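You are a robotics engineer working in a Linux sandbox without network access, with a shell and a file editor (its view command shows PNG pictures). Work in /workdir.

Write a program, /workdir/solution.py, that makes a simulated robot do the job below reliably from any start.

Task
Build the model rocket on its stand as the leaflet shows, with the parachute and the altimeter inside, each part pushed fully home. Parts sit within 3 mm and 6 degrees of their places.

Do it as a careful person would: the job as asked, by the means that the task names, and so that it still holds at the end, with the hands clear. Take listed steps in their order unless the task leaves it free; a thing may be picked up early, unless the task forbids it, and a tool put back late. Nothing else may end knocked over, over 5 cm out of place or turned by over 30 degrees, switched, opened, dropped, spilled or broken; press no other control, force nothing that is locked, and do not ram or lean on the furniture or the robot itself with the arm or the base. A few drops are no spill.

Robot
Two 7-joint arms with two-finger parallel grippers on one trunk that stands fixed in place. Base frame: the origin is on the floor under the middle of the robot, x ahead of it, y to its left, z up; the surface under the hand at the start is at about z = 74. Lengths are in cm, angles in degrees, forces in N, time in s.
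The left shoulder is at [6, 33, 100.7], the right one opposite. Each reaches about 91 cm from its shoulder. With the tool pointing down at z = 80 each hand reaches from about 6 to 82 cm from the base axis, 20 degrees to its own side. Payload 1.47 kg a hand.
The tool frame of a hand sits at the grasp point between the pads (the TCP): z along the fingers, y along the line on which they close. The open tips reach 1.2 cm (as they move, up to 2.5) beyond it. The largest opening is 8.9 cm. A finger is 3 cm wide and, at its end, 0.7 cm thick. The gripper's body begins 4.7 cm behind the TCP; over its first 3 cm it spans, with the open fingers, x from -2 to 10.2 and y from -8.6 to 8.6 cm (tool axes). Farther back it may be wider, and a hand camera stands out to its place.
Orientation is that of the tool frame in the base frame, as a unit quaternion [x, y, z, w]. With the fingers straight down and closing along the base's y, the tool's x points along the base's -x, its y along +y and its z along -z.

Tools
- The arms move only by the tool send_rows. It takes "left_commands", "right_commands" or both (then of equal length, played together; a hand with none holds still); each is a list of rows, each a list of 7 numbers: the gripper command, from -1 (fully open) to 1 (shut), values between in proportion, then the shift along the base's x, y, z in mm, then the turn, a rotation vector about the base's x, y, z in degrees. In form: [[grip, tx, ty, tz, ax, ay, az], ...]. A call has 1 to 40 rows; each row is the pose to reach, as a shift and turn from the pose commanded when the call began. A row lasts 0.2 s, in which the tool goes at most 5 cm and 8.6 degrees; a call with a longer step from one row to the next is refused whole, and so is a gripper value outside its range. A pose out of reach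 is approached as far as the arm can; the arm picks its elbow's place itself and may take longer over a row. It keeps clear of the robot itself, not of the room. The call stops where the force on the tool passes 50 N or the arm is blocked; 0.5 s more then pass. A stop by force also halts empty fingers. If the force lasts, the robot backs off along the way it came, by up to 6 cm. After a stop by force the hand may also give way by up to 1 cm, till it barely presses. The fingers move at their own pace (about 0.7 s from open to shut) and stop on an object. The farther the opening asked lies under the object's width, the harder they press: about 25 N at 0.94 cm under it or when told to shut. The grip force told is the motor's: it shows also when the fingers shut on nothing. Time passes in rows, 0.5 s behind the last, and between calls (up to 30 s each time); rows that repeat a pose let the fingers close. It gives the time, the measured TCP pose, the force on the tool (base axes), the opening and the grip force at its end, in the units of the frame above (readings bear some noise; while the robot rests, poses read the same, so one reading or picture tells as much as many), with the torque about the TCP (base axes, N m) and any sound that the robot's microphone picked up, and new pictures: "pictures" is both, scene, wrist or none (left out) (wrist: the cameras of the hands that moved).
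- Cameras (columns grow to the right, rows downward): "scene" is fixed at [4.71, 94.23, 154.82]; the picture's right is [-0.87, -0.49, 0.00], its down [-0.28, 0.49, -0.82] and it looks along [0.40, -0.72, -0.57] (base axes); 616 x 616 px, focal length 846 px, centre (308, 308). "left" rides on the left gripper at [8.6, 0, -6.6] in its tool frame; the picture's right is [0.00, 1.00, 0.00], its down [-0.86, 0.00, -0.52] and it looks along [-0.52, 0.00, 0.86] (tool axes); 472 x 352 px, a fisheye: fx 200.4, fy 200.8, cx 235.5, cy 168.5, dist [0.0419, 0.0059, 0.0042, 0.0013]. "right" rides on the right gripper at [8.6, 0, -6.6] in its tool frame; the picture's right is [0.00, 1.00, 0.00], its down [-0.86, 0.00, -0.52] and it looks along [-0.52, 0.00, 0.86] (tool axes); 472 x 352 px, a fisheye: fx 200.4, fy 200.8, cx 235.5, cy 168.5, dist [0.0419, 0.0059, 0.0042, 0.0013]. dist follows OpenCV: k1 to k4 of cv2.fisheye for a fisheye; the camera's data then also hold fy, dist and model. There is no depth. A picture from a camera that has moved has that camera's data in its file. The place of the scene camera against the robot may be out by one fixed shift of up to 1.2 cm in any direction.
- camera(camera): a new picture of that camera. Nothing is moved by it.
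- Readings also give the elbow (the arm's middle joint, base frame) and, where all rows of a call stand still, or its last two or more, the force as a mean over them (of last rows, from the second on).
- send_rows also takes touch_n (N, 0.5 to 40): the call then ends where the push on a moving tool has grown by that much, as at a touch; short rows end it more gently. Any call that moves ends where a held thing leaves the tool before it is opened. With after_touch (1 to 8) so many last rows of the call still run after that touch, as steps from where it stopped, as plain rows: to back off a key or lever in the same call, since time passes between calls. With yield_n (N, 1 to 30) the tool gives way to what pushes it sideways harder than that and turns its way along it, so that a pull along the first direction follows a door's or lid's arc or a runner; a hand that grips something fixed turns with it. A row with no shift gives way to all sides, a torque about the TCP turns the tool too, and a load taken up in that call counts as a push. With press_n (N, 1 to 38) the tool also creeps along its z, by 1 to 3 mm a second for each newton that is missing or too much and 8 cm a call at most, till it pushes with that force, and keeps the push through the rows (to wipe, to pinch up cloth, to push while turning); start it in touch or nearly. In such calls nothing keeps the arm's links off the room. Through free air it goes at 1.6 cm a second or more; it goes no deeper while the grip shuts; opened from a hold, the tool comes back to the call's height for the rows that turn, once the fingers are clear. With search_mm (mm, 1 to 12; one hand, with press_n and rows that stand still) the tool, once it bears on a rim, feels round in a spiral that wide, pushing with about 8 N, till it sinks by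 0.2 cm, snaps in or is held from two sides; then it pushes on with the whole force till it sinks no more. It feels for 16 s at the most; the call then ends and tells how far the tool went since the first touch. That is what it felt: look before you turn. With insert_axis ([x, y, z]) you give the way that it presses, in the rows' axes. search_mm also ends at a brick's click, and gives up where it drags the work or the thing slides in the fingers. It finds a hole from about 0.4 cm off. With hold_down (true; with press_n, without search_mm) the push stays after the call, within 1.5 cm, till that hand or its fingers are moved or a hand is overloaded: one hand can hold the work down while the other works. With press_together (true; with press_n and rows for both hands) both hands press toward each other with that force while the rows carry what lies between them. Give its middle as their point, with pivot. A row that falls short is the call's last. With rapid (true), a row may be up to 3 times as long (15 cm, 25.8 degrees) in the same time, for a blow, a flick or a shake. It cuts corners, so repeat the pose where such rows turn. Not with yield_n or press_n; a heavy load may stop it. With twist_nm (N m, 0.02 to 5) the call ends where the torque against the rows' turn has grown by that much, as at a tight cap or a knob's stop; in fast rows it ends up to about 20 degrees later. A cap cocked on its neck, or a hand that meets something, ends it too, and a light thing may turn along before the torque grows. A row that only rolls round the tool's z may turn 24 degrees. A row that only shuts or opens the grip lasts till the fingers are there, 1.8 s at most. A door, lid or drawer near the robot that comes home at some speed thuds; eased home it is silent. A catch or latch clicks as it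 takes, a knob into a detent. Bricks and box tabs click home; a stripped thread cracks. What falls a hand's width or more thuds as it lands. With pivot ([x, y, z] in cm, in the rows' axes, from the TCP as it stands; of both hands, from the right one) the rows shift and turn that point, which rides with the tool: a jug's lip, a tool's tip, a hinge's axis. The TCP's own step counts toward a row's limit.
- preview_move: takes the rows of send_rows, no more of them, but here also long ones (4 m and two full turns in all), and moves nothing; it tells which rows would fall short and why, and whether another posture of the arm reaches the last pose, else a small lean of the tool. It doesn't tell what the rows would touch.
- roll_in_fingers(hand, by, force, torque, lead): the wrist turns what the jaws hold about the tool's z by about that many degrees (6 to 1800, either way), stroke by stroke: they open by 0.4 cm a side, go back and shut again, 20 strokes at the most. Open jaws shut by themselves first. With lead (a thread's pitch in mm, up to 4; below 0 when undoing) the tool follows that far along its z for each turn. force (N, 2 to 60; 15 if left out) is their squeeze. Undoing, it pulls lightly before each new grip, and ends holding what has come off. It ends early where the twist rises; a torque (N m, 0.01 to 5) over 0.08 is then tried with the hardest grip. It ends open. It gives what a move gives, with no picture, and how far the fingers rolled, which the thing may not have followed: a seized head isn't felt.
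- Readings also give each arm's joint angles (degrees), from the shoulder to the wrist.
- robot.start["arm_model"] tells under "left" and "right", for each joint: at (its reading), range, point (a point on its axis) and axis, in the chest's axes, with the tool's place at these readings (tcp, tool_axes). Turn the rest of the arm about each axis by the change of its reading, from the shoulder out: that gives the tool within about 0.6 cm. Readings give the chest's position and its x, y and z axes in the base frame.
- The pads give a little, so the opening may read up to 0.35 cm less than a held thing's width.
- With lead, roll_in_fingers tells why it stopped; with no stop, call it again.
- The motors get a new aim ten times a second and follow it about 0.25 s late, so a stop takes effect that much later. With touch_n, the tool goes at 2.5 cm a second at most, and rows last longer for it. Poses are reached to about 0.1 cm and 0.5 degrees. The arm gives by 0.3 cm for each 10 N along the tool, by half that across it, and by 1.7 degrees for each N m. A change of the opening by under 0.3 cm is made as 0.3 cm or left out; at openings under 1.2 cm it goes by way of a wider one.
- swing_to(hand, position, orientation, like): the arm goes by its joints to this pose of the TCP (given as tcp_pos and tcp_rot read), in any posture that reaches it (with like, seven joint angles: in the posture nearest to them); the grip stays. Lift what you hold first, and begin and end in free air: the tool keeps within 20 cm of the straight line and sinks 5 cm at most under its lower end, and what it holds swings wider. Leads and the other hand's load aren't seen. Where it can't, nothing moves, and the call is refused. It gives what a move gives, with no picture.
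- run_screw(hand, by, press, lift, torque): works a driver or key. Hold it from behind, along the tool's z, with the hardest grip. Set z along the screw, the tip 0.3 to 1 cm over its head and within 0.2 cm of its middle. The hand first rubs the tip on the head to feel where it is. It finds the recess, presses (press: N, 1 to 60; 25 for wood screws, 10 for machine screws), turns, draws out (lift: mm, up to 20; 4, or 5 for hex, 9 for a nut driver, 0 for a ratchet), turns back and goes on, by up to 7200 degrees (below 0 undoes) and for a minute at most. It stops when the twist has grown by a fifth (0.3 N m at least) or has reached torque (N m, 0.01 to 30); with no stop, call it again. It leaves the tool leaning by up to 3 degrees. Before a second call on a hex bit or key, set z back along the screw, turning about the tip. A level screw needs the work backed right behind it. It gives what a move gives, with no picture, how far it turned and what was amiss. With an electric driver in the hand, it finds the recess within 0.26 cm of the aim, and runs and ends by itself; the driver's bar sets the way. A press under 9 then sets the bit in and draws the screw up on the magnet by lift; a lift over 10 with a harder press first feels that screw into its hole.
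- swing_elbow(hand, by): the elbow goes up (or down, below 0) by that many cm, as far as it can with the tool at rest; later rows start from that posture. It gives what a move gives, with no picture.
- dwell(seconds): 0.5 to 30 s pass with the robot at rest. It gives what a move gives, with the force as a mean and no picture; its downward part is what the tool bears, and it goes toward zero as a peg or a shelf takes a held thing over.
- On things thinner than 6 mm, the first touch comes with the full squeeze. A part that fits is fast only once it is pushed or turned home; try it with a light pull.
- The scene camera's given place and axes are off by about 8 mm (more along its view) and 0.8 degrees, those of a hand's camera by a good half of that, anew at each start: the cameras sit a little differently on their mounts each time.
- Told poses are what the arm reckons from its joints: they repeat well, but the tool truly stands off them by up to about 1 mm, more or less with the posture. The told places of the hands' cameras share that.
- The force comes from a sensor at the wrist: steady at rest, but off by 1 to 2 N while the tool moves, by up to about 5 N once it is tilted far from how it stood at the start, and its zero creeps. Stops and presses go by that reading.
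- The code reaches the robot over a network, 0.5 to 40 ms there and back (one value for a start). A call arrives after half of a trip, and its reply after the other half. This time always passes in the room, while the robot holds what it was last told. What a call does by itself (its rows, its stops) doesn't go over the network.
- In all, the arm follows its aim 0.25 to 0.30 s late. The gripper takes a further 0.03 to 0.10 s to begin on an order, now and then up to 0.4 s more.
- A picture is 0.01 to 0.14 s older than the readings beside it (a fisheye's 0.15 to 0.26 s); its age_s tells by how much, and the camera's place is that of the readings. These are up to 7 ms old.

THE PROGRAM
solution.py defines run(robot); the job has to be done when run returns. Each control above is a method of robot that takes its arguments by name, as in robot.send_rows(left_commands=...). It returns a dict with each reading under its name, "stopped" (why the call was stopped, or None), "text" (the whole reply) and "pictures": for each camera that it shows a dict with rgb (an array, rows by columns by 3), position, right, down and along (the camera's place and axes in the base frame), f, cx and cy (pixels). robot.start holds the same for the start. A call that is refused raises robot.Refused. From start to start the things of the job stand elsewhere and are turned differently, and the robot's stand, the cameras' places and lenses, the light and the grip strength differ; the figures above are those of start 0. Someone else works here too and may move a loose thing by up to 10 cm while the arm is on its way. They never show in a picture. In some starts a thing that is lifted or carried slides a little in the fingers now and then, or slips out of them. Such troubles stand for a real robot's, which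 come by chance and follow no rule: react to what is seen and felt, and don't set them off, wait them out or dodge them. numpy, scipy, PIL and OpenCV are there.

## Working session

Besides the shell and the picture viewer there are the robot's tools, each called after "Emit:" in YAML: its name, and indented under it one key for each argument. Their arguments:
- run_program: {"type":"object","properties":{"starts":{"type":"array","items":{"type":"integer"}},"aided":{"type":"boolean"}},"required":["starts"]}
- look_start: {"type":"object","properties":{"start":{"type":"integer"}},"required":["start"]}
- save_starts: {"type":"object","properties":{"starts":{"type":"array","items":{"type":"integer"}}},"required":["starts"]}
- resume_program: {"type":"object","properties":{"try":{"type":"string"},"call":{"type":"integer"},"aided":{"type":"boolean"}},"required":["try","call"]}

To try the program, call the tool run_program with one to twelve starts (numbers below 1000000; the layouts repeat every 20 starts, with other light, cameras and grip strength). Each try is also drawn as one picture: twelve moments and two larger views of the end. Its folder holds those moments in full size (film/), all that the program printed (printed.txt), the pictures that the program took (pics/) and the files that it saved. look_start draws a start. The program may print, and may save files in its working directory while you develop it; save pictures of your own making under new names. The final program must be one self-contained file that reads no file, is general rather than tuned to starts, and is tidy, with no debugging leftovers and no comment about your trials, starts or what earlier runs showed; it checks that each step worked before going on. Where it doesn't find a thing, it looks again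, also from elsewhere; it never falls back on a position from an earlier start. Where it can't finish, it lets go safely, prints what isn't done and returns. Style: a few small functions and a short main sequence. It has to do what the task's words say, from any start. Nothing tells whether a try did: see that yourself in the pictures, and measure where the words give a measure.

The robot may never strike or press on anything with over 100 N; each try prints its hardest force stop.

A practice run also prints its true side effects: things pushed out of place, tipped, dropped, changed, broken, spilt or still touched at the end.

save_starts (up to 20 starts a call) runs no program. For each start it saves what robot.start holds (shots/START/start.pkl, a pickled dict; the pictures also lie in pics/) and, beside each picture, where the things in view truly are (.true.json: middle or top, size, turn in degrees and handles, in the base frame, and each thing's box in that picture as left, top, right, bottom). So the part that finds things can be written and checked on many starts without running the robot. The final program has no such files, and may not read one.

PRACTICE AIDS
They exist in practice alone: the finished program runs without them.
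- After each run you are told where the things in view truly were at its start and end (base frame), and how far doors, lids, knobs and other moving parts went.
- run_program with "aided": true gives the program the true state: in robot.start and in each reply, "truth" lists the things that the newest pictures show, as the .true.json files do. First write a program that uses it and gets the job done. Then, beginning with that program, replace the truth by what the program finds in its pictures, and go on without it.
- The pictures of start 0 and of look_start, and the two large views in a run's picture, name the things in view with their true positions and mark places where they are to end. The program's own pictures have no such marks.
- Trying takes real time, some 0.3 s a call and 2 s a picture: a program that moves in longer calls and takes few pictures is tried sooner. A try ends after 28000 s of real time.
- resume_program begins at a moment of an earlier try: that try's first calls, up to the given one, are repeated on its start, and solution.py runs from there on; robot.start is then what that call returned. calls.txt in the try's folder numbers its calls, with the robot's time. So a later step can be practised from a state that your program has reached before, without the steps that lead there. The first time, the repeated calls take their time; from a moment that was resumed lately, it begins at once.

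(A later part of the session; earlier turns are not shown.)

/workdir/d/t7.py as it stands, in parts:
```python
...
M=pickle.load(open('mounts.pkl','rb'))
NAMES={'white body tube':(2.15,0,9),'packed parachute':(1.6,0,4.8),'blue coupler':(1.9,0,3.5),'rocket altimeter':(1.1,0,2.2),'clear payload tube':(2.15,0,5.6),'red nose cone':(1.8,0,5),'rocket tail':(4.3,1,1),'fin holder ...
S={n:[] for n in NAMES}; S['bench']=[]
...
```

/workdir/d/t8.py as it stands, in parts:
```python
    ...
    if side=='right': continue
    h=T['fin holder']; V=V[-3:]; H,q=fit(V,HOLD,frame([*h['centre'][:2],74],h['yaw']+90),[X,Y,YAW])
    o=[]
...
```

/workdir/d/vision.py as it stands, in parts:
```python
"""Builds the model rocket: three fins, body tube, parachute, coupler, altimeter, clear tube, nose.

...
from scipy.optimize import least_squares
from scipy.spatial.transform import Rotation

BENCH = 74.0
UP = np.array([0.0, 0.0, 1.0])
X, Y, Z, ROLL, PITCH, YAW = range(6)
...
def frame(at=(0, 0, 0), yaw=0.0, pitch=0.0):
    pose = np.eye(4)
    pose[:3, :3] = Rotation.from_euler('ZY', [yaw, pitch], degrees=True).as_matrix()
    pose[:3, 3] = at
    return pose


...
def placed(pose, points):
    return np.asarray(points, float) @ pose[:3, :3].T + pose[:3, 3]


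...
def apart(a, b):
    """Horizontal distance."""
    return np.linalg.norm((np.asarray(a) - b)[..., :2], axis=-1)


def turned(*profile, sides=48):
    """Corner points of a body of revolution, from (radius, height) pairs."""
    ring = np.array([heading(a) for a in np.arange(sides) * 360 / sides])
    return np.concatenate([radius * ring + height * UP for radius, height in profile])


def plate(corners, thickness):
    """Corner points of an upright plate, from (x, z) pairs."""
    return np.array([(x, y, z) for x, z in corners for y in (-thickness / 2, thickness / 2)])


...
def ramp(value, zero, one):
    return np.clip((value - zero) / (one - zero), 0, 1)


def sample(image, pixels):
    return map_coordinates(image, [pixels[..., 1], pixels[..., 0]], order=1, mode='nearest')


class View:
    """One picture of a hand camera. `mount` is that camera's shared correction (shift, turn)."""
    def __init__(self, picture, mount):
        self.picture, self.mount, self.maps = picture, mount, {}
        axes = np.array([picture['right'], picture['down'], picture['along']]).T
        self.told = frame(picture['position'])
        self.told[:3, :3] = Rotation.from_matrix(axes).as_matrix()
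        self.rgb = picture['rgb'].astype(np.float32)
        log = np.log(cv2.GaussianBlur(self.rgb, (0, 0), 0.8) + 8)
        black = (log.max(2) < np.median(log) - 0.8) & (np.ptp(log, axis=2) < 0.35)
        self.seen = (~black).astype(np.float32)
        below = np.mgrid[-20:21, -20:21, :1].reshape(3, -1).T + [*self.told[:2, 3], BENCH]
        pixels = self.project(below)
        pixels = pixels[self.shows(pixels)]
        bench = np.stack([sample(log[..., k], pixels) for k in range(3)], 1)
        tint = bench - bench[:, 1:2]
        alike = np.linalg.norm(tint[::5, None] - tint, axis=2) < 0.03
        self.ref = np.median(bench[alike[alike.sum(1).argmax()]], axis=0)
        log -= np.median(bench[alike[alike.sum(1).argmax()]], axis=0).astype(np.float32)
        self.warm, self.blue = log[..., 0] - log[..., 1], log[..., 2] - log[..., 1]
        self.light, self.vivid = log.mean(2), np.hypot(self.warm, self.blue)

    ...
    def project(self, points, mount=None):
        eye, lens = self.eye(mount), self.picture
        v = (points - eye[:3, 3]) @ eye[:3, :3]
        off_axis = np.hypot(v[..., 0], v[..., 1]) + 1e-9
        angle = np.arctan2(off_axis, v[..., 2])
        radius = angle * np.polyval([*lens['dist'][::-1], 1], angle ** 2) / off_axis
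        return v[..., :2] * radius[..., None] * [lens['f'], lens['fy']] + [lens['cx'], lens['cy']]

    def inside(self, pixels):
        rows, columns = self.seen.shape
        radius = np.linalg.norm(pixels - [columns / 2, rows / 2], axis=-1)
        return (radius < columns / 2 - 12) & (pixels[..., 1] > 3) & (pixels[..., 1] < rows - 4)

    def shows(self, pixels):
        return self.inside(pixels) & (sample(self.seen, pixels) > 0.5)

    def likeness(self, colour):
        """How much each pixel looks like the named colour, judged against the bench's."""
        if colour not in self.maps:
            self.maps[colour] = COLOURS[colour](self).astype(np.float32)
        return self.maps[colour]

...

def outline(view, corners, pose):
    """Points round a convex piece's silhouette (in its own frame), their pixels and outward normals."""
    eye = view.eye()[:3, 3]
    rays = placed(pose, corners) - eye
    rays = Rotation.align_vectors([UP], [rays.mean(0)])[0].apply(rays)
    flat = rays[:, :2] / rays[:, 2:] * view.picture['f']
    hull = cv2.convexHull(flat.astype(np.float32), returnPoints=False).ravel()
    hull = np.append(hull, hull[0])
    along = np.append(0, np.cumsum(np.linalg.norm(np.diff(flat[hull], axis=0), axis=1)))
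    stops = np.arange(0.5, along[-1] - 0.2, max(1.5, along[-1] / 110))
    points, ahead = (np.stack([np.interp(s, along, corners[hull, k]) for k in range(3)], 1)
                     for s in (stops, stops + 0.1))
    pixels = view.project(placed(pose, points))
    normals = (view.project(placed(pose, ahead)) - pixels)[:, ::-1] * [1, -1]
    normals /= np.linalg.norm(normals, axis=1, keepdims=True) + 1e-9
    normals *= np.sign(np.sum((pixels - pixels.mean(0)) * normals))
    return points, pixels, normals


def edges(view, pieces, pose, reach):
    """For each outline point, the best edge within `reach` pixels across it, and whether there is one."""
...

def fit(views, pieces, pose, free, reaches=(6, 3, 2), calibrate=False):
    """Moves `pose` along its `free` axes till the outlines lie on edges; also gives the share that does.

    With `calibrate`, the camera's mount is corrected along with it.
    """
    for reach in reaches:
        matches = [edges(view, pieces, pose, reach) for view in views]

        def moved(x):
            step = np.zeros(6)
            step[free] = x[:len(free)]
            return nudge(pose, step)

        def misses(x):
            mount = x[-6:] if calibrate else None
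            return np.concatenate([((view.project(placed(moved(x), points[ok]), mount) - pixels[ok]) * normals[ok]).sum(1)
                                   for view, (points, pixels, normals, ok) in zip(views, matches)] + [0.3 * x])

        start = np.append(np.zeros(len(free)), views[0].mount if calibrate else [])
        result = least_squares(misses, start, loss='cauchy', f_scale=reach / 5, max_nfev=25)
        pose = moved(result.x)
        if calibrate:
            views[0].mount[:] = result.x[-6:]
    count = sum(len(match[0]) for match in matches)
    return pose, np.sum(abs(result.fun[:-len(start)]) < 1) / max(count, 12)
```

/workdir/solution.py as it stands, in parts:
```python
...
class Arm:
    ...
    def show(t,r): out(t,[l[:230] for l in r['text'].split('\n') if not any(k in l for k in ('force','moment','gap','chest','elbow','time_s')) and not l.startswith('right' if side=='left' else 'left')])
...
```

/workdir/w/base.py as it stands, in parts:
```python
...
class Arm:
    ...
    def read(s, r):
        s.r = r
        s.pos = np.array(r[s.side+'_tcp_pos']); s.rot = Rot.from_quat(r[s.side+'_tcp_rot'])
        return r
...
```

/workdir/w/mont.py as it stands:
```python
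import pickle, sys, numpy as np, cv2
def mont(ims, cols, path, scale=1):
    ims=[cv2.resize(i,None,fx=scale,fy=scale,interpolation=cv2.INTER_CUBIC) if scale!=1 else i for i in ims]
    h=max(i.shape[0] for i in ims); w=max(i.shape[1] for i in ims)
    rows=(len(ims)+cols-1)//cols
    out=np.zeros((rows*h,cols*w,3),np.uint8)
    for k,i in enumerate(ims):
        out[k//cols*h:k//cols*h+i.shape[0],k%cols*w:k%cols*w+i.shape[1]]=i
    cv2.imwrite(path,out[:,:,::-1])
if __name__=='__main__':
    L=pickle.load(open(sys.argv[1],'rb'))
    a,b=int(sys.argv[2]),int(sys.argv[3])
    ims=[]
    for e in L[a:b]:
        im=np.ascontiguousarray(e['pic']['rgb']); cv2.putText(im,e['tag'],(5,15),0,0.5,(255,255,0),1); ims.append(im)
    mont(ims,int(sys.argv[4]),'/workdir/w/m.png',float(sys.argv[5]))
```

```bash
cd /workdir/d; python3 - <<'E'
s=open('vision.py').read()
s=s.replace("""        self.ref = np.median(bench[alike[alike.sum(1).argmax()]], axis=0)
""","")
s+='''

def votes(views, pieces, attitude, spots):
    """For each spot, how well the thing's main colour fills its shape there and stops at its border."""
    colour, corners = pieces[0]
    middle = (corners.min(0) + corners.max(0)) / 2
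    arms = (corners - middle)[::1 + len(corners) // 15]
    beyond = arms + 1.2 * arms / (abs(arms).max(0) + 1e-9)
    probes = placed(attitude, middle + np.concatenate([0.45 * arms, 0.8 * arms, beyond]))
    weights = np.repeat([0.5, 0.5, -0.7], len(arms)) / len(arms)
    total, count = 0, 0.3
    for view in views:
        pixels = view.project(spots[:, None] + probes)
        shown = view.shows(view.project(spots + probes.mean(0)))
        total = total + shown * (sample(np.clip(view.likeness(colour), 0, 1), pixels) @ weights)
        count = count + shown
    return total / count


def locate(views, thing, near, radius):
    """The pose of the thing on the bench within `radius` of `near`, or None."""
    ticks = np.arange(-radius, radius + 0.1, thing.grid)
    spots = np.array([(near[0] + x, near[1] + y, BENCH) for x in ticks for y in ticks if np.hypot(x, y) <= radius])
    scores = np.array([votes(views, thing.pieces, attitude, spots) for attitude in thing.attitudes])
    best, best_score = None, 0
    for _ in range(4):
        turn, spot = np.unravel_index(scores.argmax(), scores.shape)
        vote = scores[turn, spot]
        if vote < 0.15:
            break
        scores[:, apart(spots, spots[spot]) < 2.5] = 0
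        pose, share = fit(views, thing.pieces, frame(spots[spot]) @ thing.attitudes[turn], thing.free, (8, 4, 2))
        if share > thing.enough and vote * share > best_score:
            best, best_score = pose, vote * share
    return best
'''
open('vision.py','w').write(s)
E
cat > things.py <<'E'


# ---------------------------------------------------------------- the things

@dataclass(eq=False)
class Thing:
    name: str
    pieces: list                # convex pieces: (colour inside the outline, corner points), foot at the origin
    width: float = 0.0          # between the fingers
    hold: tuple = (0, 0, 0)     # where the TCP goes, in the thing's frame
    seat: float = 0.0           # its foot's height over the bench in the rocket
    mouth: float = 0.0          # the height at which its foot enters
    push: float = 12.0
    attitudes: list = field(default_factory=lambda: [frame()])
    free: list = field(default_factory=lambda: [X, Y])
    grid: float = 0.5
    enough: float = 0.3         # the share of its outline that must be seen
    pose: np.ndarray = None

    @property
    def height(self):
        return max(corners[:, 2].max() for _, corners in self.pieces)


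def stand():
    return Thing('stand', [('lit wood', turned((4.6, 1.0)))], grid=1.0)


def tail_pieces():
    slot = plate([(1.85, 1.2), (2.49, 1.2), (2.49, 6.8), (1.85, 6.8)], 1.29)
    return stand().pieces + [('dark', turned((0.9, 8.8)))] + [('grey', placed(frame(yaw=a), slot)) for a in (0, 120, 240)]


def holder():
    return Thing('fin holder', [('lit wood', plate([(-4, 0.8), (0, 0.8), (4, 0.8)], 14))], grid=1.0,
                 attitudes=[frame(yaw=a) for a in range(0, 180, 15)], free=[X, Y, YAW])


def fin(number):
    blade = plate([(0.1, 0), (5.8, 0), (5.8, 1.7), (0.8, 5), (0.1, 5)], 0.4)
    root = plate([(0, 0), (0.3, 0), (0.3, 5), (0, 5)], 0.8)
    return Thing(f'fin {number}', [('red', blade), ('red', root)], 0.4, (2.6, 0, 3.76), 1.7, 6.8, 6.0)


def round_parts():
    """In the leaflet's order."""
    stripes = [('red', turned((2.16, z), (2.16, z + 0.7))) for z in (1.35, 6.93)]
    ogive = turned((2.15, 1.25), (2.13, 3.2), (2.0, 4.2), (1.69, 5.2), (1.17, 6.2), (0.64, 7.0), (0.05, 7.75))
    return [
        Thing('body tube', [('white', turned((2.16, 0), (2.16, 9))), ('dark', turned((1.93, 9)))] + stripes,
              4.3, (0, 0, 7.9), 6.8, 8.8),
        Thing('parachute', [('orange', turned((1.58, 0), (1.58, 4.75)))], 3.2, (0, 0, 5.8), 8.8, 15.8),
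        Thing('coupler', [('blue', turned((1.72, 0), (1.92, 0.4), (1.92, 3.1), (1.8, 3.47))),
                          ('blue', turned((2.15, 1.2), (2.15, 2.4))), ('dark', turned((1.17, 3.47)))],
              4.3, (0, 0, 3.7), 14.6, 15.8),
        Thing('altimeter', [('green', turned((1.09, 0), (1.09, 2.68))), ('dark', turned((1.09, 2.68), (1.09, 3.24)))],
              2.2, (0, 0, 4.1), 17.0, 18.1, 6.0),
        Thing('clear tube', [('clear', turned((2.14, 0), (2.14, 5.6)))], 4.3, (0, 0, 4.9), 17.0, 18.1),
        Thing('nose cone', [('red', ogive), ('red', turned((1.72, 0), (1.92, 0.4), (1.92, 1.25)))],
              4.3, (0, 0, 3.75), 21.35, 22.6),
    ]
E
cat > t.py <<'E'
import sys,pickle,glob,time
sys.path.insert(0,'/workdir/w')
import os
for _f in ('vision','things','arms','job'):
    if os.path.exists(f'/workdir/d/{_f}.py'): exec(compile(open(f'/workdir/d/{_f}.py').read(),_f+'.py','exec'))
from mont import mont
np.set_printoptions(precision=2,suppress=True,linewidth=200)
NAMES={'body tube':'white body tube','parachute':'packed parachute','coupler':'blue coupler','altimeter':'rocket altimeter','clear tube':'clear payload tube','nose cone':'red nose cone','stand':'rocket tail','fin holder':'fin holder'}
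def draw(view,pieces,pose,half=60,scale=4,reach=2):
    c=view.project(placed(pose,np.concatenate([p[1] for p in pieces]))); c=(c.min(0)+c.max(0))/2
    M=np.array([[scale,0,scale*(half-c[0])],[0,scale,scale*(half-c[1])]],float)
    im=cv2.warpAffine(view.picture['rgb'],M,(int(2*half*scale),)*2,flags=cv2.INTER_CUBIC)
    pts,pix,n,ok=edges(view,pieces,pose,reach)
    for q,e,o in zip(view.project(placed(pose,pts)),pix,ok):
        cv2.circle(im,tuple(np.round(M@[*q,1]).astype(int)),1,(0,255,0) if o and np.linalg.norm(q-e)<1 else (255,0,255),-1)
    return im
E
cat > t10.py <<'E'
from t import *
import t as TT
M=pickle.load(open('mounts.pkl','rb'))
C=[]
_fit=TT.fit
def f2(*a,**k):
    r=_fit(*a,**k); C.append(r); return r
TT.fit=f2
for f in sorted({k[0] for k in M}):
    L=pickle.load(open(f,'rb')); T={t['name']:t for e in L for t in e['truth']}
    S=[e for e in L if e['tag']=='survey']; S=[S[i] for i in (0,2,3,5)]
    V=[View(e['pic'],M[f,e['side']][0]) for e in S]; V0=[View(e['pic'],np.zeros(6)) for e in S]
    o=[];t0=time.time()
    for th in [stand(),holder()]+round_parts():
        C.clear(); c=np.array(T[NAMES[th.name]]['centre'])
        P=locate(V0 if th.name=='stand' else V,th,[45,0],48)
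        good=[q for p,q in C if apart(p[:3,3],c)<1.5]; bad=[q for p,q in C if apart(p[:3,3],c)>=1.5]
        o.append('%s %s %.2f/%.2f'%(th.name[:5],'NONE' if P is None else '%.1f'%apart(P[:3,3],c),max(good,default=0),max(bad,default=0)))
    print(f[14:27],' | '.join(o),round(time.time()-t0))
    o=[]
    for th in round_parts():
        e=[e for e in L if e['tag']=='look '+NAMES[th.name]][0]; C.clear(); c=np.array(T[NAMES[th.name]]['centre'])
        P=locate([View(e['pic'],M[f,e['side']][0])],th,c+[3,3,0],14)
        good=[q for p,q in C if apart(p[:3,3],c)<1.5]; bad=[q for p,q in C if apart(p[:3,3],c)>=1.5]
        o.append('%s %s %.2f/%.2f'%(th.name[:5],'NONE' if P is None else '%.1f'%apart(P[:3,3],c),max(good,default=0),max(bad,default=0)))
    print('      close',' | '.join(o))
E
time python3 t10.py
```

```text
009_start10/l stand 0.8 0.53/0.23 | fin h 0.2 0.88/0.19 | body  0.2 0.39/0.10 | parac 0.2 0.70/0.30 | coupl 0.2 0.87/0.00 | altim 0.1 0.66/0.37 | clear 0.0 0.59/0.27 | nose  0.1 0.82/0.30 6
      close body  NONE 0.13/0.11 | parac 0.4 0.77/0.00 | coupl 0.3 1.00/0.07 | altim NONE 0.20/0.00 | clear 0.2 0.67/0.05 | nose  0.1 1.00/0.11
009_start11/l stand 0.8 0.49/0.24 | fin h 0.0 0.88/0.30 | body  0.1 0.37/0.16 | parac 0.1 0.89/0.26 | coupl 0.2 0.90/0.00 | altim 0.1 0.72/0.34 | clear 0.2 0.56/0.18 | nose  0.1 0.98/0.29 7
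      close body  0.1 0.59/0.04 | parac 0.3 0.74/0.16 | coupl 0.1 0.99/0.08 | altim 0.1 0.69/0.00 | clear 0.1 0.65/0.10 | nose  0.2 0.97/0.03
009_start13/l stand 0.6 0.62/0.27 | fin h 0.1 0.88/0.32 | body  0.2 0.36/0.14 | parac 0.1 0.65/0.25 | coupl 0.3 0.78/0.00 | altim 0.1 0.59/0.39 | clear 0.3 0.66/0.17 | nose  0.1 0.84/0.24 6
      close body  0.1 0.54/0.06 | parac 0.3 0.78/0.21 | coupl 0.3 0.99/0.07 | altim NONE 0.20/0.00 | clear 0.2 0.68/0.15 | nose  0.3 1.00/0.00
009_start16/l stand 0.1 0.68/0.22 | fin h 0.1 0.86/0.20 | body  0.1 0.45/0.17 | parac 0.1 0.86/0.23 | coupl 0.1 0.92/0.12 | altim 0.1 0.68/0.13 | clear 0.2 0.72/0.20 | nose  0.1 1.00/0.22 6
      close body  0.0 0.60/0.10 | parac 0.1 0.72/0.00 | coupl 0.1 0.99/0.08 | altim NONE 0.28/0.00 | clear 0.1 0.77/0.12 | nose  0.1 0.96/0.05
009_start17/l stand 0.9 0.64/0.25 | fin h 0.1 0.84/0.31 | body  0.1 0.46/0.15 | parac 0.1 0.80/0.21 | coupl 0.2 0.67/0.08 | altim 0.1 0.62/0.34 | clear 0.2 0.59/0.16 | nose  0.2 0.93/0.15 7
      close body  0.1 0.59/0.12 | parac 0.2 0.77/0.00 | coupl 0.1 0.97/0.07 | altim NONE 0.21/0.00 | clear 0.1 0.71/0.12 | nose  0.2 0.98/0.04
009_start2/lo stand 1.2 0.52/0.26 | fin h 0.1 0.76/0.25 | body  0.3 0.42/0.09 | parac 0.3 0.58/0.27 | coupl 0.3 0.82/0.00 | altim 0.2 0.64/0.00 | clear 0.3 0.77/0.00 | nose  0.1 0.66/0.13 6
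      close body  0.1 0.56/0.09 | parac 0.2 0.74/0.10 | coupl 0.2 0.99/0.09 | altim 0.1 0.69/0.00 | clear 0.2 0.75/0.11 | nose  0.1 0.97/0.17
009_start5/lo stand 0.2 0.57/0.29 | fin h 0.1 0.84/0.49 | body  0.1 0.37/0.18 | parac 0.1 0.92/0.35 | coupl 0.1 0.90/0.00 | altim 0.0 0.62/0.00 | clear 0.4 0.62/0.21 | nose  0.1 0.98/0.12 7
      close body  0.1 0.50/0.09 | parac 0.0 0.81/0.00 | coupl 0.1 0.99/0.10 | altim NONE 0.20/0.00 | clear 0.2 0.68/0.13 | nose  0.1 1.00/0.00
009_start7/lo stand 1.1 0.62/0.29 | fin h 0.1 0.91/0.39 | body  0.1 0.50/0.13 | parac 0.1 0.64/0.25 | coupl 0.1 0.78/0.00 | altim 0.1 0.72/0.36 | clear 0.2 0.53/0.20 | nose  0.1 0.92/0.26 6
      close body  0.1 0.60/0.15 | parac 0.1 0.76/0.24 | coupl 0.2 0.98/0.10 | altim NONE 0.26/0.00 | clear 0.1 0.73/0.25 | nose  0.1 0.94/0.00
real	1m1.219s
user	1m13.086s
sys	0m2.920s
```

```bash
cd /workdir/d; python3 - <<'E'
s=open('vision.py').read()
s=s.replace("from scipy.spatial.transform import Rotation","from scipy.spatial import ConvexHull\nfrom scipy.spatial.transform import Rotation")
a=s.index("def outline"); b=s.index("def fit(")
s=s[:a]+'''class Piece:
    """A convex piece of a thing: its corner points, and the colour inside its outline."""

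    def __init__(self, colour, corners):
        self.colour, self.corners = colour, corners
        self.faces = ConvexHull(corners, qhull_options='QJ').equations

    def hides(self, points, eye):
        toward = (eye - points) / np.linalg.norm(eye - points, axis=1, keepdims=True)
        probes = points[:, None] + toward[:, None] * np.array([[0.25], [0.7], [2.0]])
        return ((probes @ self.faces[:, :3].T + self.faces[:, 3]).max(2) < -0.05).any(1)

    def silhouette(self, view, pose):
        """Points round the outline (in the thing's frame), their pixels and outward normals."""
        rays = placed(pose, self.corners) - view.eye()[:3, 3]
        rays = Rotation.align_vectors([UP], [rays.mean(0)])[0].apply(rays)
        flat = rays[:, :2] / np.maximum(rays[:, 2:], 0.5) * view.picture['f']
        hull = cv2.convexHull(flat.astype(np.float32), returnPoints=False).ravel()
        hull = np.append(hull, hull[0])
        along = np.append(0, np.cumsum(np.linalg.norm(np.diff(flat[hull], axis=0), axis=1)))
        stops = np.linspace(0, along[-1], int(np.clip(along[-1] / 1.5, 12, 110)), endpoint=False)
        points, ahead = (np.stack([np.interp(s, along, self.corners[hull, k]) for k in range(3)], 1)
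                         for s in (stops, stops + 0.1))
        pixels = view.project(placed(pose, points))
        normals = (view.project(placed(pose, ahead)) - pixels)[:, ::-1] * [1, -1]
        normals /= np.linalg.norm(normals, axis=1, keepdims=True) + 1e-9
        return points, pixels, normals * np.sign(np.sum((pixels - pixels.mean(0)) * normals))


def outlines(view, pieces, pose):
    """Piece by piece, the stretches of outline that the view can show."""
    eye = placed(np.linalg.inv(pose), view.eye()[:3, 3])
    shapes = {piece: piece.silhouette(view, pose) for piece in pieces}
    for piece, (points, pixels, normals) in shapes.items():
        keep = view.inside(pixels)
        for other, (_, rim, outward) in shapes.items():
            if other is not piece and other.colour == piece.colour:
                keep &= ((pixels[:, None] - rim) * outward).sum(2).max(1) > -0.2
            elif other is not piece:
                keep &= ~other.hides(points, eye)
        yield piece.colour, points[keep], pixels[keep], normals[keep]


def edges(view, pieces, pose, reach):
    """For each outline point, the best edge within `reach` pixels across it, and whether there is one."""
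    found = []
    steps = np.arange(-reach - 2.5, reach + 2.6, 0.5)
    for colour, points, pixels, normals in outlines(view, pieces, pose):
        scan = pixels[:, None] + steps[:, None] * normals[:, None]
        rgb = np.stack([sample(view.rgb[..., k], scan) for k in range(3)], -1)
        slope = gaussian_filter1d(gaussian_filter1d(rgb, 1.6, axis=1, order=1), 0.7, axis=0)
        slope = 2 * np.linalg.norm(slope, axis=2)
        like = sample(view.likeness(colour), scan)
        here = slope[:, 4:-4]
        worth = here / (here + 8) * ramp(like[:, :-8] - like[:, 8:], 0.1, 0.6)
        worth *= (here >= slope[:, 3:-5]) & (here > slope[:, 5:-3])
        best = (worth * (1 - 0.5 * (steps[4:-4] / (reach + 0.5)) ** 2)).argmax(1)
        row = np.arange(len(best))
        a, b, c = (slope[row, best + k] for k in (3, 4, 5))
        shift = steps[best + 4] + np.clip(0.25 * (a - c) / (a - 2 * b + c - 1e-6), -0.25, 0.25)
        found.append((points, pixels + shift[:, None] * normals, normals, worth[row, best] > 0.15))
    return [np.concatenate(column) for column in zip(*found)]


'''+s[b:]
s=s.replace("    colour, corners = pieces[0]\n","    colour, corners = pieces[0].colour, pieces[0].corners\n").replace("(8, 4, 2))","(14, 7, 3, 2))")
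open('vision.py','w').write(s)
import re
s=open('things.py').read()
s=re.sub(r"(?<![A-Za-z])\(('(?:lit wood|dark|grey|red|white|orange|blue|green|clear)'), ",r"Piece(\1, ",s).replace("corners[:, 2].max() for _, corners in","piece.corners[:, 2].max() for piece in")
open('things.py','w').write(s)
s=open('t.py').read(); s=s.replace("p[1] for p in pieces","p.corners for p in pieces"); open('t.py','w').write(s)
E
time python3 t10.py
```

```text
009_start10/l stand 0.8 0.53/0.24 | fin h 0.2 0.88/0.20 | body  0.2 0.48/0.14 | parac 0.2 0.69/0.31 | coupl 0.2 0.87/0.00 | altim 0.1 0.78/0.43 | clear 0.0 0.68/0.28 | nose  0.1 0.81/0.29 9
      close body  0.1 0.65/0.15 | parac 0.4 0.78/0.00 | coupl 0.3 1.00/0.06 | altim 0.1 0.82/0.00 | clear 0.2 0.71/0.10 | nose  0.1 1.00/0.16
009_start11/l stand 0.8 0.50/0.25 | fin h 0.0 0.88/0.34 | body  0.1 0.46/0.21 | parac 0.1 0.90/0.28 | coupl 0.2 0.91/0.00 | altim 0.1 0.86/0.39 | clear 0.1 0.58/0.19 | nose  0.1 0.98/0.25 10
      close body  0.1 0.75/0.05 | parac 0.3 0.75/0.15 | coupl 0.1 0.99/0.00 | altim 0.1 0.81/0.00 | clear 0.1 0.71/0.15 | nose  0.2 0.97/0.05
009_start13/l stand 0.6 0.64/0.27 | fin h 0.1 0.88/0.32 | body  0.2 0.43/0.16 | parac 0.0 0.63/0.28 | coupl 0.3 0.79/0.00 | altim 0.1 0.65/0.43 | clear 0.3 0.69/0.17 | nose  0.1 0.84/0.24 8
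      close body  0.1 0.65/0.11 | parac 0.3 0.78/0.25 | coupl 0.3 0.99/0.07 | altim 0.1 0.81/0.00 | clear 0.2 0.70/0.11 | nose  0.3 1.00/0.00
009_start16/l stand 0.1 0.68/0.22 | fin h 0.1 0.85/0.34 | body  0.1 0.55/0.20 | parac 0.1 0.87/0.27 | coupl 0.1 0.93/0.00 | altim 0.1 0.82/0.13 | clear 0.2 0.77/0.25 | nose  0.1 1.00/0.24 8
      close body  0.0 0.71/0.12 | parac 0.1 0.73/0.00 | coupl 0.1 0.99/0.00 | altim 0.1 0.84/0.00 | clear 0.1 0.82/0.12 | nose  0.1 0.96/0.00
009_start17/l stand 0.9 0.64/0.27 | fin h 0.1 0.84/0.41 | body  0.1 0.53/0.19 | parac 0.2 0.81/0.22 | coupl 0.2 0.70/0.00 | altim 0.1 0.71/0.41 | clear 0.2 0.70/0.20 | nose  0.2 0.94/0.15 9
      close body  0.1 0.72/0.18 | parac 0.2 0.76/0.00 | coupl 0.1 0.97/0.00 | altim 0.1 0.81/0.00 | clear 0.1 0.74/0.13 | nose  0.2 0.97/0.00
009_start2/lo stand 1.2 0.52/0.28 | fin h 0.1 0.76/0.28 | body  0.3 0.51/0.11 | parac 0.3 0.57/0.28 | coupl 0.3 0.84/0.00 | altim 0.2 0.76/0.00 | clear 0.3 0.80/0.00 | nose  0.1 0.65/0.12 9
      close body  0.1 0.68/0.11 | parac 0.2 0.73/0.14 | coupl 0.2 0.99/0.00 | altim 0.1 0.82/0.00 | clear 0.2 0.81/0.09 | nose  0.1 0.97/0.15
009_start5/lo stand 0.2 0.58/0.29 | fin h 0.1 0.84/0.49 | body  0.1 0.44/0.22 | parac 0.1 0.92/0.38 | coupl 0.1 0.89/0.00 | altim 0.0 0.70/0.00 | clear 0.3 0.66/0.24 | nose  0.1 0.98/0.18 8
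      close body  0.1 0.60/0.12 | parac 0.0 0.83/0.00 | coupl 0.1 0.99/0.00 | altim 0.9 0.33/0.00 | clear 0.2 0.84/0.10 | nose  0.1 1.00/0.00
009_start7/lo stand 1.1 0.62/0.30 | fin h 0.1 0.91/0.41 | body  0.1 0.59/0.16 | parac 0.1 0.63/0.27 | coupl 0.1 0.78/0.00 | altim 0.1 0.84/0.44 | clear 0.1 0.59/0.21 | nose  0.1 0.92/0.26 8
      close body  0.1 0.73/0.13 | parac 0.1 0.76/0.33 | coupl 0.2 0.97/0.13 | altim 0.1 0.81/0.00 | clear 0.1 0.75/0.15 | nose  0.1 0.95/0.00
real	1m23.873s
user	1m20.073s
sys	0m2.996s
```

```bash
cd /workdir; ls; ls d w runs; cat d/vision.py
```

```text
d
pics
runs
shots
solution.py
start0
w
d:
m0.pkl
mounts.pkl
t.py
t1.py
t10.py
t2.py
t3.py
t4.py
t5.py
t6.py
t7.py
t8.py
t9.py
things.py
vision.py

runs:
002_start4
003_start0
004_start0
005_start0
006_start0
007_start0
008_start0
009_start10
009_start11
009_start13
009_start16
009_start17
009_start2
009_start5
009_start7
010_start17

w:
a.png
all.pkl
base.py
cal1.py
cal2.py
col.py
fin.py
geo.py
m.png
m1.png
m_left0.npy
m_right0.npy
mont.py
scenes0.png
scenes12.png
scenes18.png
scenes6.png
slot.py
"""Builds the model rocket: three fins, body tube, parachute, coupler, altimeter, clear tube, nose.

Lengths are in cm, angles in degrees, forces in N. Poses are 4x4 matrices in the base frame.
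Everything is found with the two hand cameras, by fitting the parts' outlines to the pictures.
"""
from dataclasses import dataclass, field

import cv2
import numpy as np
from scipy.ndimage import gaussian_filter1d, map_coordinates
from scipy.optimize import least_squares
from scipy.spatial import ConvexHull
from scipy.spatial.transform import Rotation

BENCH = 74.0
UP = np.array([0.0, 0.0, 1.0])
X, Y, Z, ROLL, PITCH, YAW = range(6)


# ---------------------------------------------------------------- geometry

def wrap(angle):
    return (angle + 180) % 360 - 180


def heading(yaw):
    return np.array([np.cos(np.radians(yaw)), np.sin(np.radians(yaw)), 0.0])


def frame(at=(0, 0, 0), yaw=0.0, pitch=0.0):
    pose = np.eye(4)
    pose[:3, :3] = Rotation.from_euler('ZY', [yaw, pitch], degrees=True).as_matrix()
    pose[:3, 3] = at
    return pose


def nudge(pose, step):
    """The pose after a shift and turn (six numbers) along its own axes."""
    change = frame(step[:3])
    change[:3, :3] = Rotation.from_rotvec(step[3:], degrees=True).as_matrix()
    return pose @ change


def placed(pose, points):
    return np.asarray(points, float) @ pose[:3, :3].T + pose[:3, 3]


def yaw_of(pose):
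    return np.degrees(np.arctan2(-pose[0, 1], pose[1, 1]))


def apart(a, b):
    """Horizontal distance."""
    return np.linalg.norm((np.asarray(a) - b)[..., :2], axis=-1)


def turned(*profile, sides=48):
    """Corner points of a body of revolution, from (radius, height) pairs."""
    ring = np.array([heading(a) for a in np.arange(sides) * 360 / sides])
    return np.concatenate([radius * ring + height * UP for radius, height in profile])


def plate(corners, thickness):
    """Corner points of an upright plate, from (x, z) pairs."""
    return np.array([(x, y, z) for x, z in corners for y in (-thickness / 2, thickness / 2)])


# ---------------------------------------------------------------- vision

def ramp(value, zero, one):
    return np.clip((value - zero) / (one - zero), 0, 1)


def sample(image, pixels):
    return map_coordinates(image, [pixels[..., 1], pixels[..., 0]], order=1, mode='nearest')


class View:
    """One picture of a hand camera. `mount` is that camera's shared correction (shift, turn)."""

    def __init__(self, picture, mount):
        self.picture, self.mount, self.maps = picture, mount, {}
        axes = np.array([picture['right'], picture['down'], picture['along']]).T
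        self.told = frame(picture['position'])
        self.told[:3, :3] = Rotation.from_matrix(axes).as_matrix()
        self.rgb = picture['rgb'].astype(np.float32)
        log = np.log(cv2.GaussianBlur(self.rgb, (0, 0), 0.8) + 8)
        black = (log.max(2) < np.median(log) - 0.8) & (np.ptp(log, axis=2) < 0.35)
        self.seen = (~black).astype(np.float32)
        below = np.mgrid[-20:21, -20:21, :1].reshape(3, -1).T + [*self.told[:2, 3], BENCH]
        pixels = self.project(below)
        pixels = pixels[self.shows(pixels)]
        bench = np.stack([sample(log[..., k], pixels) for k in range(3)], 1)
        tint = bench - bench[:, 1:2]
        alike = np.linalg.norm(tint[::5, None] - tint, axis=2) < 0.03
        log -= np.median(bench[alike[alike.sum(1).argmax()]], axis=0).astype(np.float32)
        self.warm, self.blue = log[..., 0] - log[..., 1], log[..., 2] - log[..., 1]
        self.light, self.vivid = log.mean(2), np.hypot(self.warm, self.blue)

    def eye(self, mount=None):
        return nudge(self.told, self.mount if mount is None else mount)

    def project(self, points, mount=None):
        eye, lens = self.eye(mount), self.picture
        v = (points - eye[:3, 3]) @ eye[:3, :3]
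        off_axis = np.hypot(v[..., 0], v[..., 1]) + 1e-9
        angle = np.arctan2(off_axis, v[..., 2])
        radius = angle * np.polyval([*lens['dist'][::-1], 1], angle ** 2) / off_axis
        return v[..., :2] * radius[..., None] * [lens['f'], lens['fy']] + [lens['cx'], lens['cy']]

    def inside(self, pixels):
        rows, columns = self.seen.shape
        radius = np.linalg.norm(pixels - [columns / 2, rows / 2], axis=-1)
        return (radius < columns / 2 - 12) & (pixels[..., 1] > 3) & (pixels[..., 1] < rows - 4)

    def shows(self, pixels):
        return self.inside(pixels) & (sample(self.seen, pixels) > 0.5)

    def likeness(self, colour):
        """How much each pixel looks like the named colour, judged against the bench's."""
        if colour not in self.maps:
            self.maps[colour] = COLOURS[colour](self).astype(np.float32)
        return self.maps[colour]

    def hue(self, middle, width):
        return ramp(abs(wrap(np.degrees(np.arctan2(self.blue, self.warm)) - middle)), width + 8, width - 8)


COLOURS = {
    'red': lambda v: v.hue(-2, 18) * ramp(v.warm, 0.35, 0.8),
    'orange': lambda v: v.hue(-36, 24) * ramp(v.warm, 0.3, 0.55),
    'wood': lambda v: v.hue(-50, 20) * ramp(v.vivid, 0.12, 0.3) * ramp(v.warm, 0.6, 0.45),
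    'lit wood': lambda v: 1.3 * v.likeness('wood') * np.exp(v.light),
    'blue': lambda v: v.hue(125, 28) * ramp(v.vivid, 0.25, 0.6),
    'green': lambda v: v.hue(-140, 25) * ramp(v.vivid, 0.15, 0.4),
    'grey': lambda v: ramp(v.vivid, 0.32, 0.15),
    'white': lambda v: ramp(v.warm, 0.025, 0.06) * ramp(v.vivid, 0.35, 0.2),
    'clear': lambda v: ramp(v.warm, -0.025, -0.06) * ramp(v.vivid, 0.35, 0.2),
    'bench': lambda v: ramp(v.vivid, 0.07, 0.04),
    'dark': lambda v: -2 * v.light,
}


class Piece:
    """A convex piece of a thing: its corner points, and the colour inside its outline."""

    def __init__(self, colour, corners):
        self.colour, self.corners = colour, corners
        self.faces = ConvexHull(corners, qhull_options='QJ').equations

    def hides(self, points, eye):
        toward = (eye - points) / np.linalg.norm(eye - points, axis=1, keepdims=True)
        probes = points[:, None] + toward[:, None] * np.array([[0.25], [0.7], [2.0]])
        return ((probes @ self.faces[:, :3].T + self.faces[:, 3]).max(2) < -0.05).any(1)

    def silhouette(self, view, pose):
        """Points round the outline (in the thing's frame), their pixels and outward normals."""
        rays = placed(pose, self.corners) - view.eye()[:3, 3]
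        rays = Rotation.align_vectors([UP], [rays.mean(0)])[0].apply(rays)
        flat = rays[:, :2] / np.maximum(rays[:, 2:], 0.5) * view.picture['f']
        hull = cv2.convexHull(flat.astype(np.float32), returnPoints=False).ravel()
        hull = np.append(hull, hull[0])
        along = np.append(0, np.cumsum(np.linalg.norm(np.diff(flat[hull], axis=0), axis=1)))
        stops = np.linspace(0, along[-1], int(np.clip(along[-1] / 1.5, 12, 110)), endpoint=False)
        points, ahead = (np.stack([np.interp(s, along, self.corners[hull, k]) for k in range(3)], 1)
                         for s in (stops, stops + 0.1))
        pixels = view.project(placed(pose, points))
        normals = (view.project(placed(pose, ahead)) - pixels)[:, ::-1] * [1, -1]
        normals /= np.linalg.norm(normals, axis=1, keepdims=True) + 1e-9
        return points, pixels, normals * np.sign(np.sum((pixels - pixels.mean(0)) * normals))


def outlines(view, pieces, pose):
    """Piece by piece, the stretches of outline that the view can show."""
    eye = placed(np.linalg.inv(pose), view.eye()[:3, 3])
    shapes = {piece: piece.silhouette(view, pose) for piece in pieces}
    for piece, (points, pixels, normals) in shapes.items():
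        keep = view.inside(pixels)
        for other, (_, rim, outward) in shapes.items():
            if other is not piece and other.colour == piece.colour:
                keep &= ((pixels[:, None] - rim) * outward).sum(2).max(1) > -0.2
            elif other is not piece:
                keep &= ~other.hides(points, eye)
        yield piece.colour, points[keep], pixels[keep], normals[keep]


def edges(view, pieces, pose, reach):
    """For each outline point, the best edge within `reach` pixels across it, and whether there is one."""
    found = []
    steps = np.arange(-reach - 2.5, reach + 2.6, 0.5)
    for colour, points, pixels, normals in outlines(view, pieces, pose):
        scan = pixels[:, None] + steps[:, None] * normals[:, None]
        rgb = np.stack([sample(view.rgb[..., k], scan) for k in range(3)], -1)
        slope = gaussian_filter1d(gaussian_filter1d(rgb, 1.6, axis=1, order=1), 0.7, axis=0)
        slope = 2 * np.linalg.norm(slope, axis=2)
        like = sample(view.likeness(colour), scan)
        here = slope[:, 4:-4]
        worth = here / (here + 8) * ramp(like[:, :-8] - like[:, 8:], 0.1, 0.6)
        worth *= (here >= slope[:, 3:-5]) & (here > slope[:, 5:-3])
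        best = (worth * (1 - 0.5 * (steps[4:-4] / (reach + 0.5)) ** 2)).argmax(1)
        row = np.arange(len(best))
        a, b, c = (slope[row, best + k] for k in (3, 4, 5))
        shift = steps[best + 4] + np.clip(0.25 * (a - c) / (a - 2 * b + c - 1e-6), -0.25, 0.25)
        found.append((points, pixels + shift[:, None] * normals, normals, worth[row, best] > 0.15))
    return [np.concatenate(column) for column in zip(*found)]


def fit(views, pieces, pose, free, reaches=(6, 3, 2), calibrate=False):
    """Moves `pose` along its `free` axes till the outlines lie on edges; also gives the share that does.

    With `calibrate`, the camera's mount is corrected along with it.
    """
    for reach in reaches:
        matches = [edges(view, pieces, pose, reach) for view in views]

        def moved(x):
            step = np.zeros(6)
            step[free] = x[:len(free)]
            return nudge(pose, step)

        def misses(x):
            mount = x[-6:] if calibrate else None
            return np.concatenate([((view.project(placed(moved(x), points[ok]), mount) - pixels[ok]) * normals[ok]).sum(1)
                                   for view, (points, pixels, normals, ok) in zip(views, matches)] + [0.3 * x])

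        start = np.append(np.zeros(len(free)), views[0].mount if calibrate else [])
        result = least_squares(misses, start, loss='cauchy', f_scale=reach / 5, max_nfev=25)
        pose = moved(result.x)
        if calibrate:
            views[0].mount[:] = result.x[-6:]
    count = sum(len(match[0]) for match in matches)
    return pose, np.sum(abs(result.fun[:-len(start)]) < 1) / max(count, 12)


def votes(views, pieces, attitude, spots):
    """For each spot, how well the thing's main colour fills its shape there and stops at its border."""
    colour, corners = pieces[0].colour, pieces[0].corners
    middle = (corners.min(0) + corners.max(0)) / 2
    arms = (corners - middle)[::1 + len(corners) // 15]
    beyond = arms + 1.2 * arms / (abs(arms).max(0) + 1e-9)
    probes = placed(attitude, middle + np.concatenate([0.45 * arms, 0.8 * arms, beyond]))
    weights = np.repeat([0.5, 0.5, -0.7], len(arms)) / len(arms)
    total, count = 0, 0.3
    for view in views:
        pixels = view.project(spots[:, None] + probes)
        shown = view.shows(view.project(spots + probes.mean(0)))
        total = total + shown * (sample(np.clip(view.likeness(colour), 0, 1), pixels) @ weights)
        count = count + shown
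    return total / count


def locate(views, thing, near, radius):
    """The pose of the thing on the bench within `radius` of `near`, or None."""
    ticks = np.arange(-radius, radius + 0.1, thing.grid)
    spots = np.array([(near[0] + x, near[1] + y, BENCH) for x in ticks for y in ticks if np.hypot(x, y) <= radius])
    scores = np.array([votes(views, thing.pieces, attitude, spots) for attitude in thing.attitudes])
    best, best_score = None, 0
    for _ in range(4):
        turn, spot = np.unravel_index(scores.argmax(), scores.shape)
        vote = scores[turn, spot]
        if vote < 0.15:
            break
        scores[:, apart(spots, spots[spot]) < 2.5] = 0
        pose, share = fit(views, thing.pieces, frame(spots[spot]) @ thing.attitudes[turn], thing.free, (14, 7, 3, 2))
        if share > thing.enough and vote * share > best_score:
            best, best_score = pose, vote * share
    return best
```

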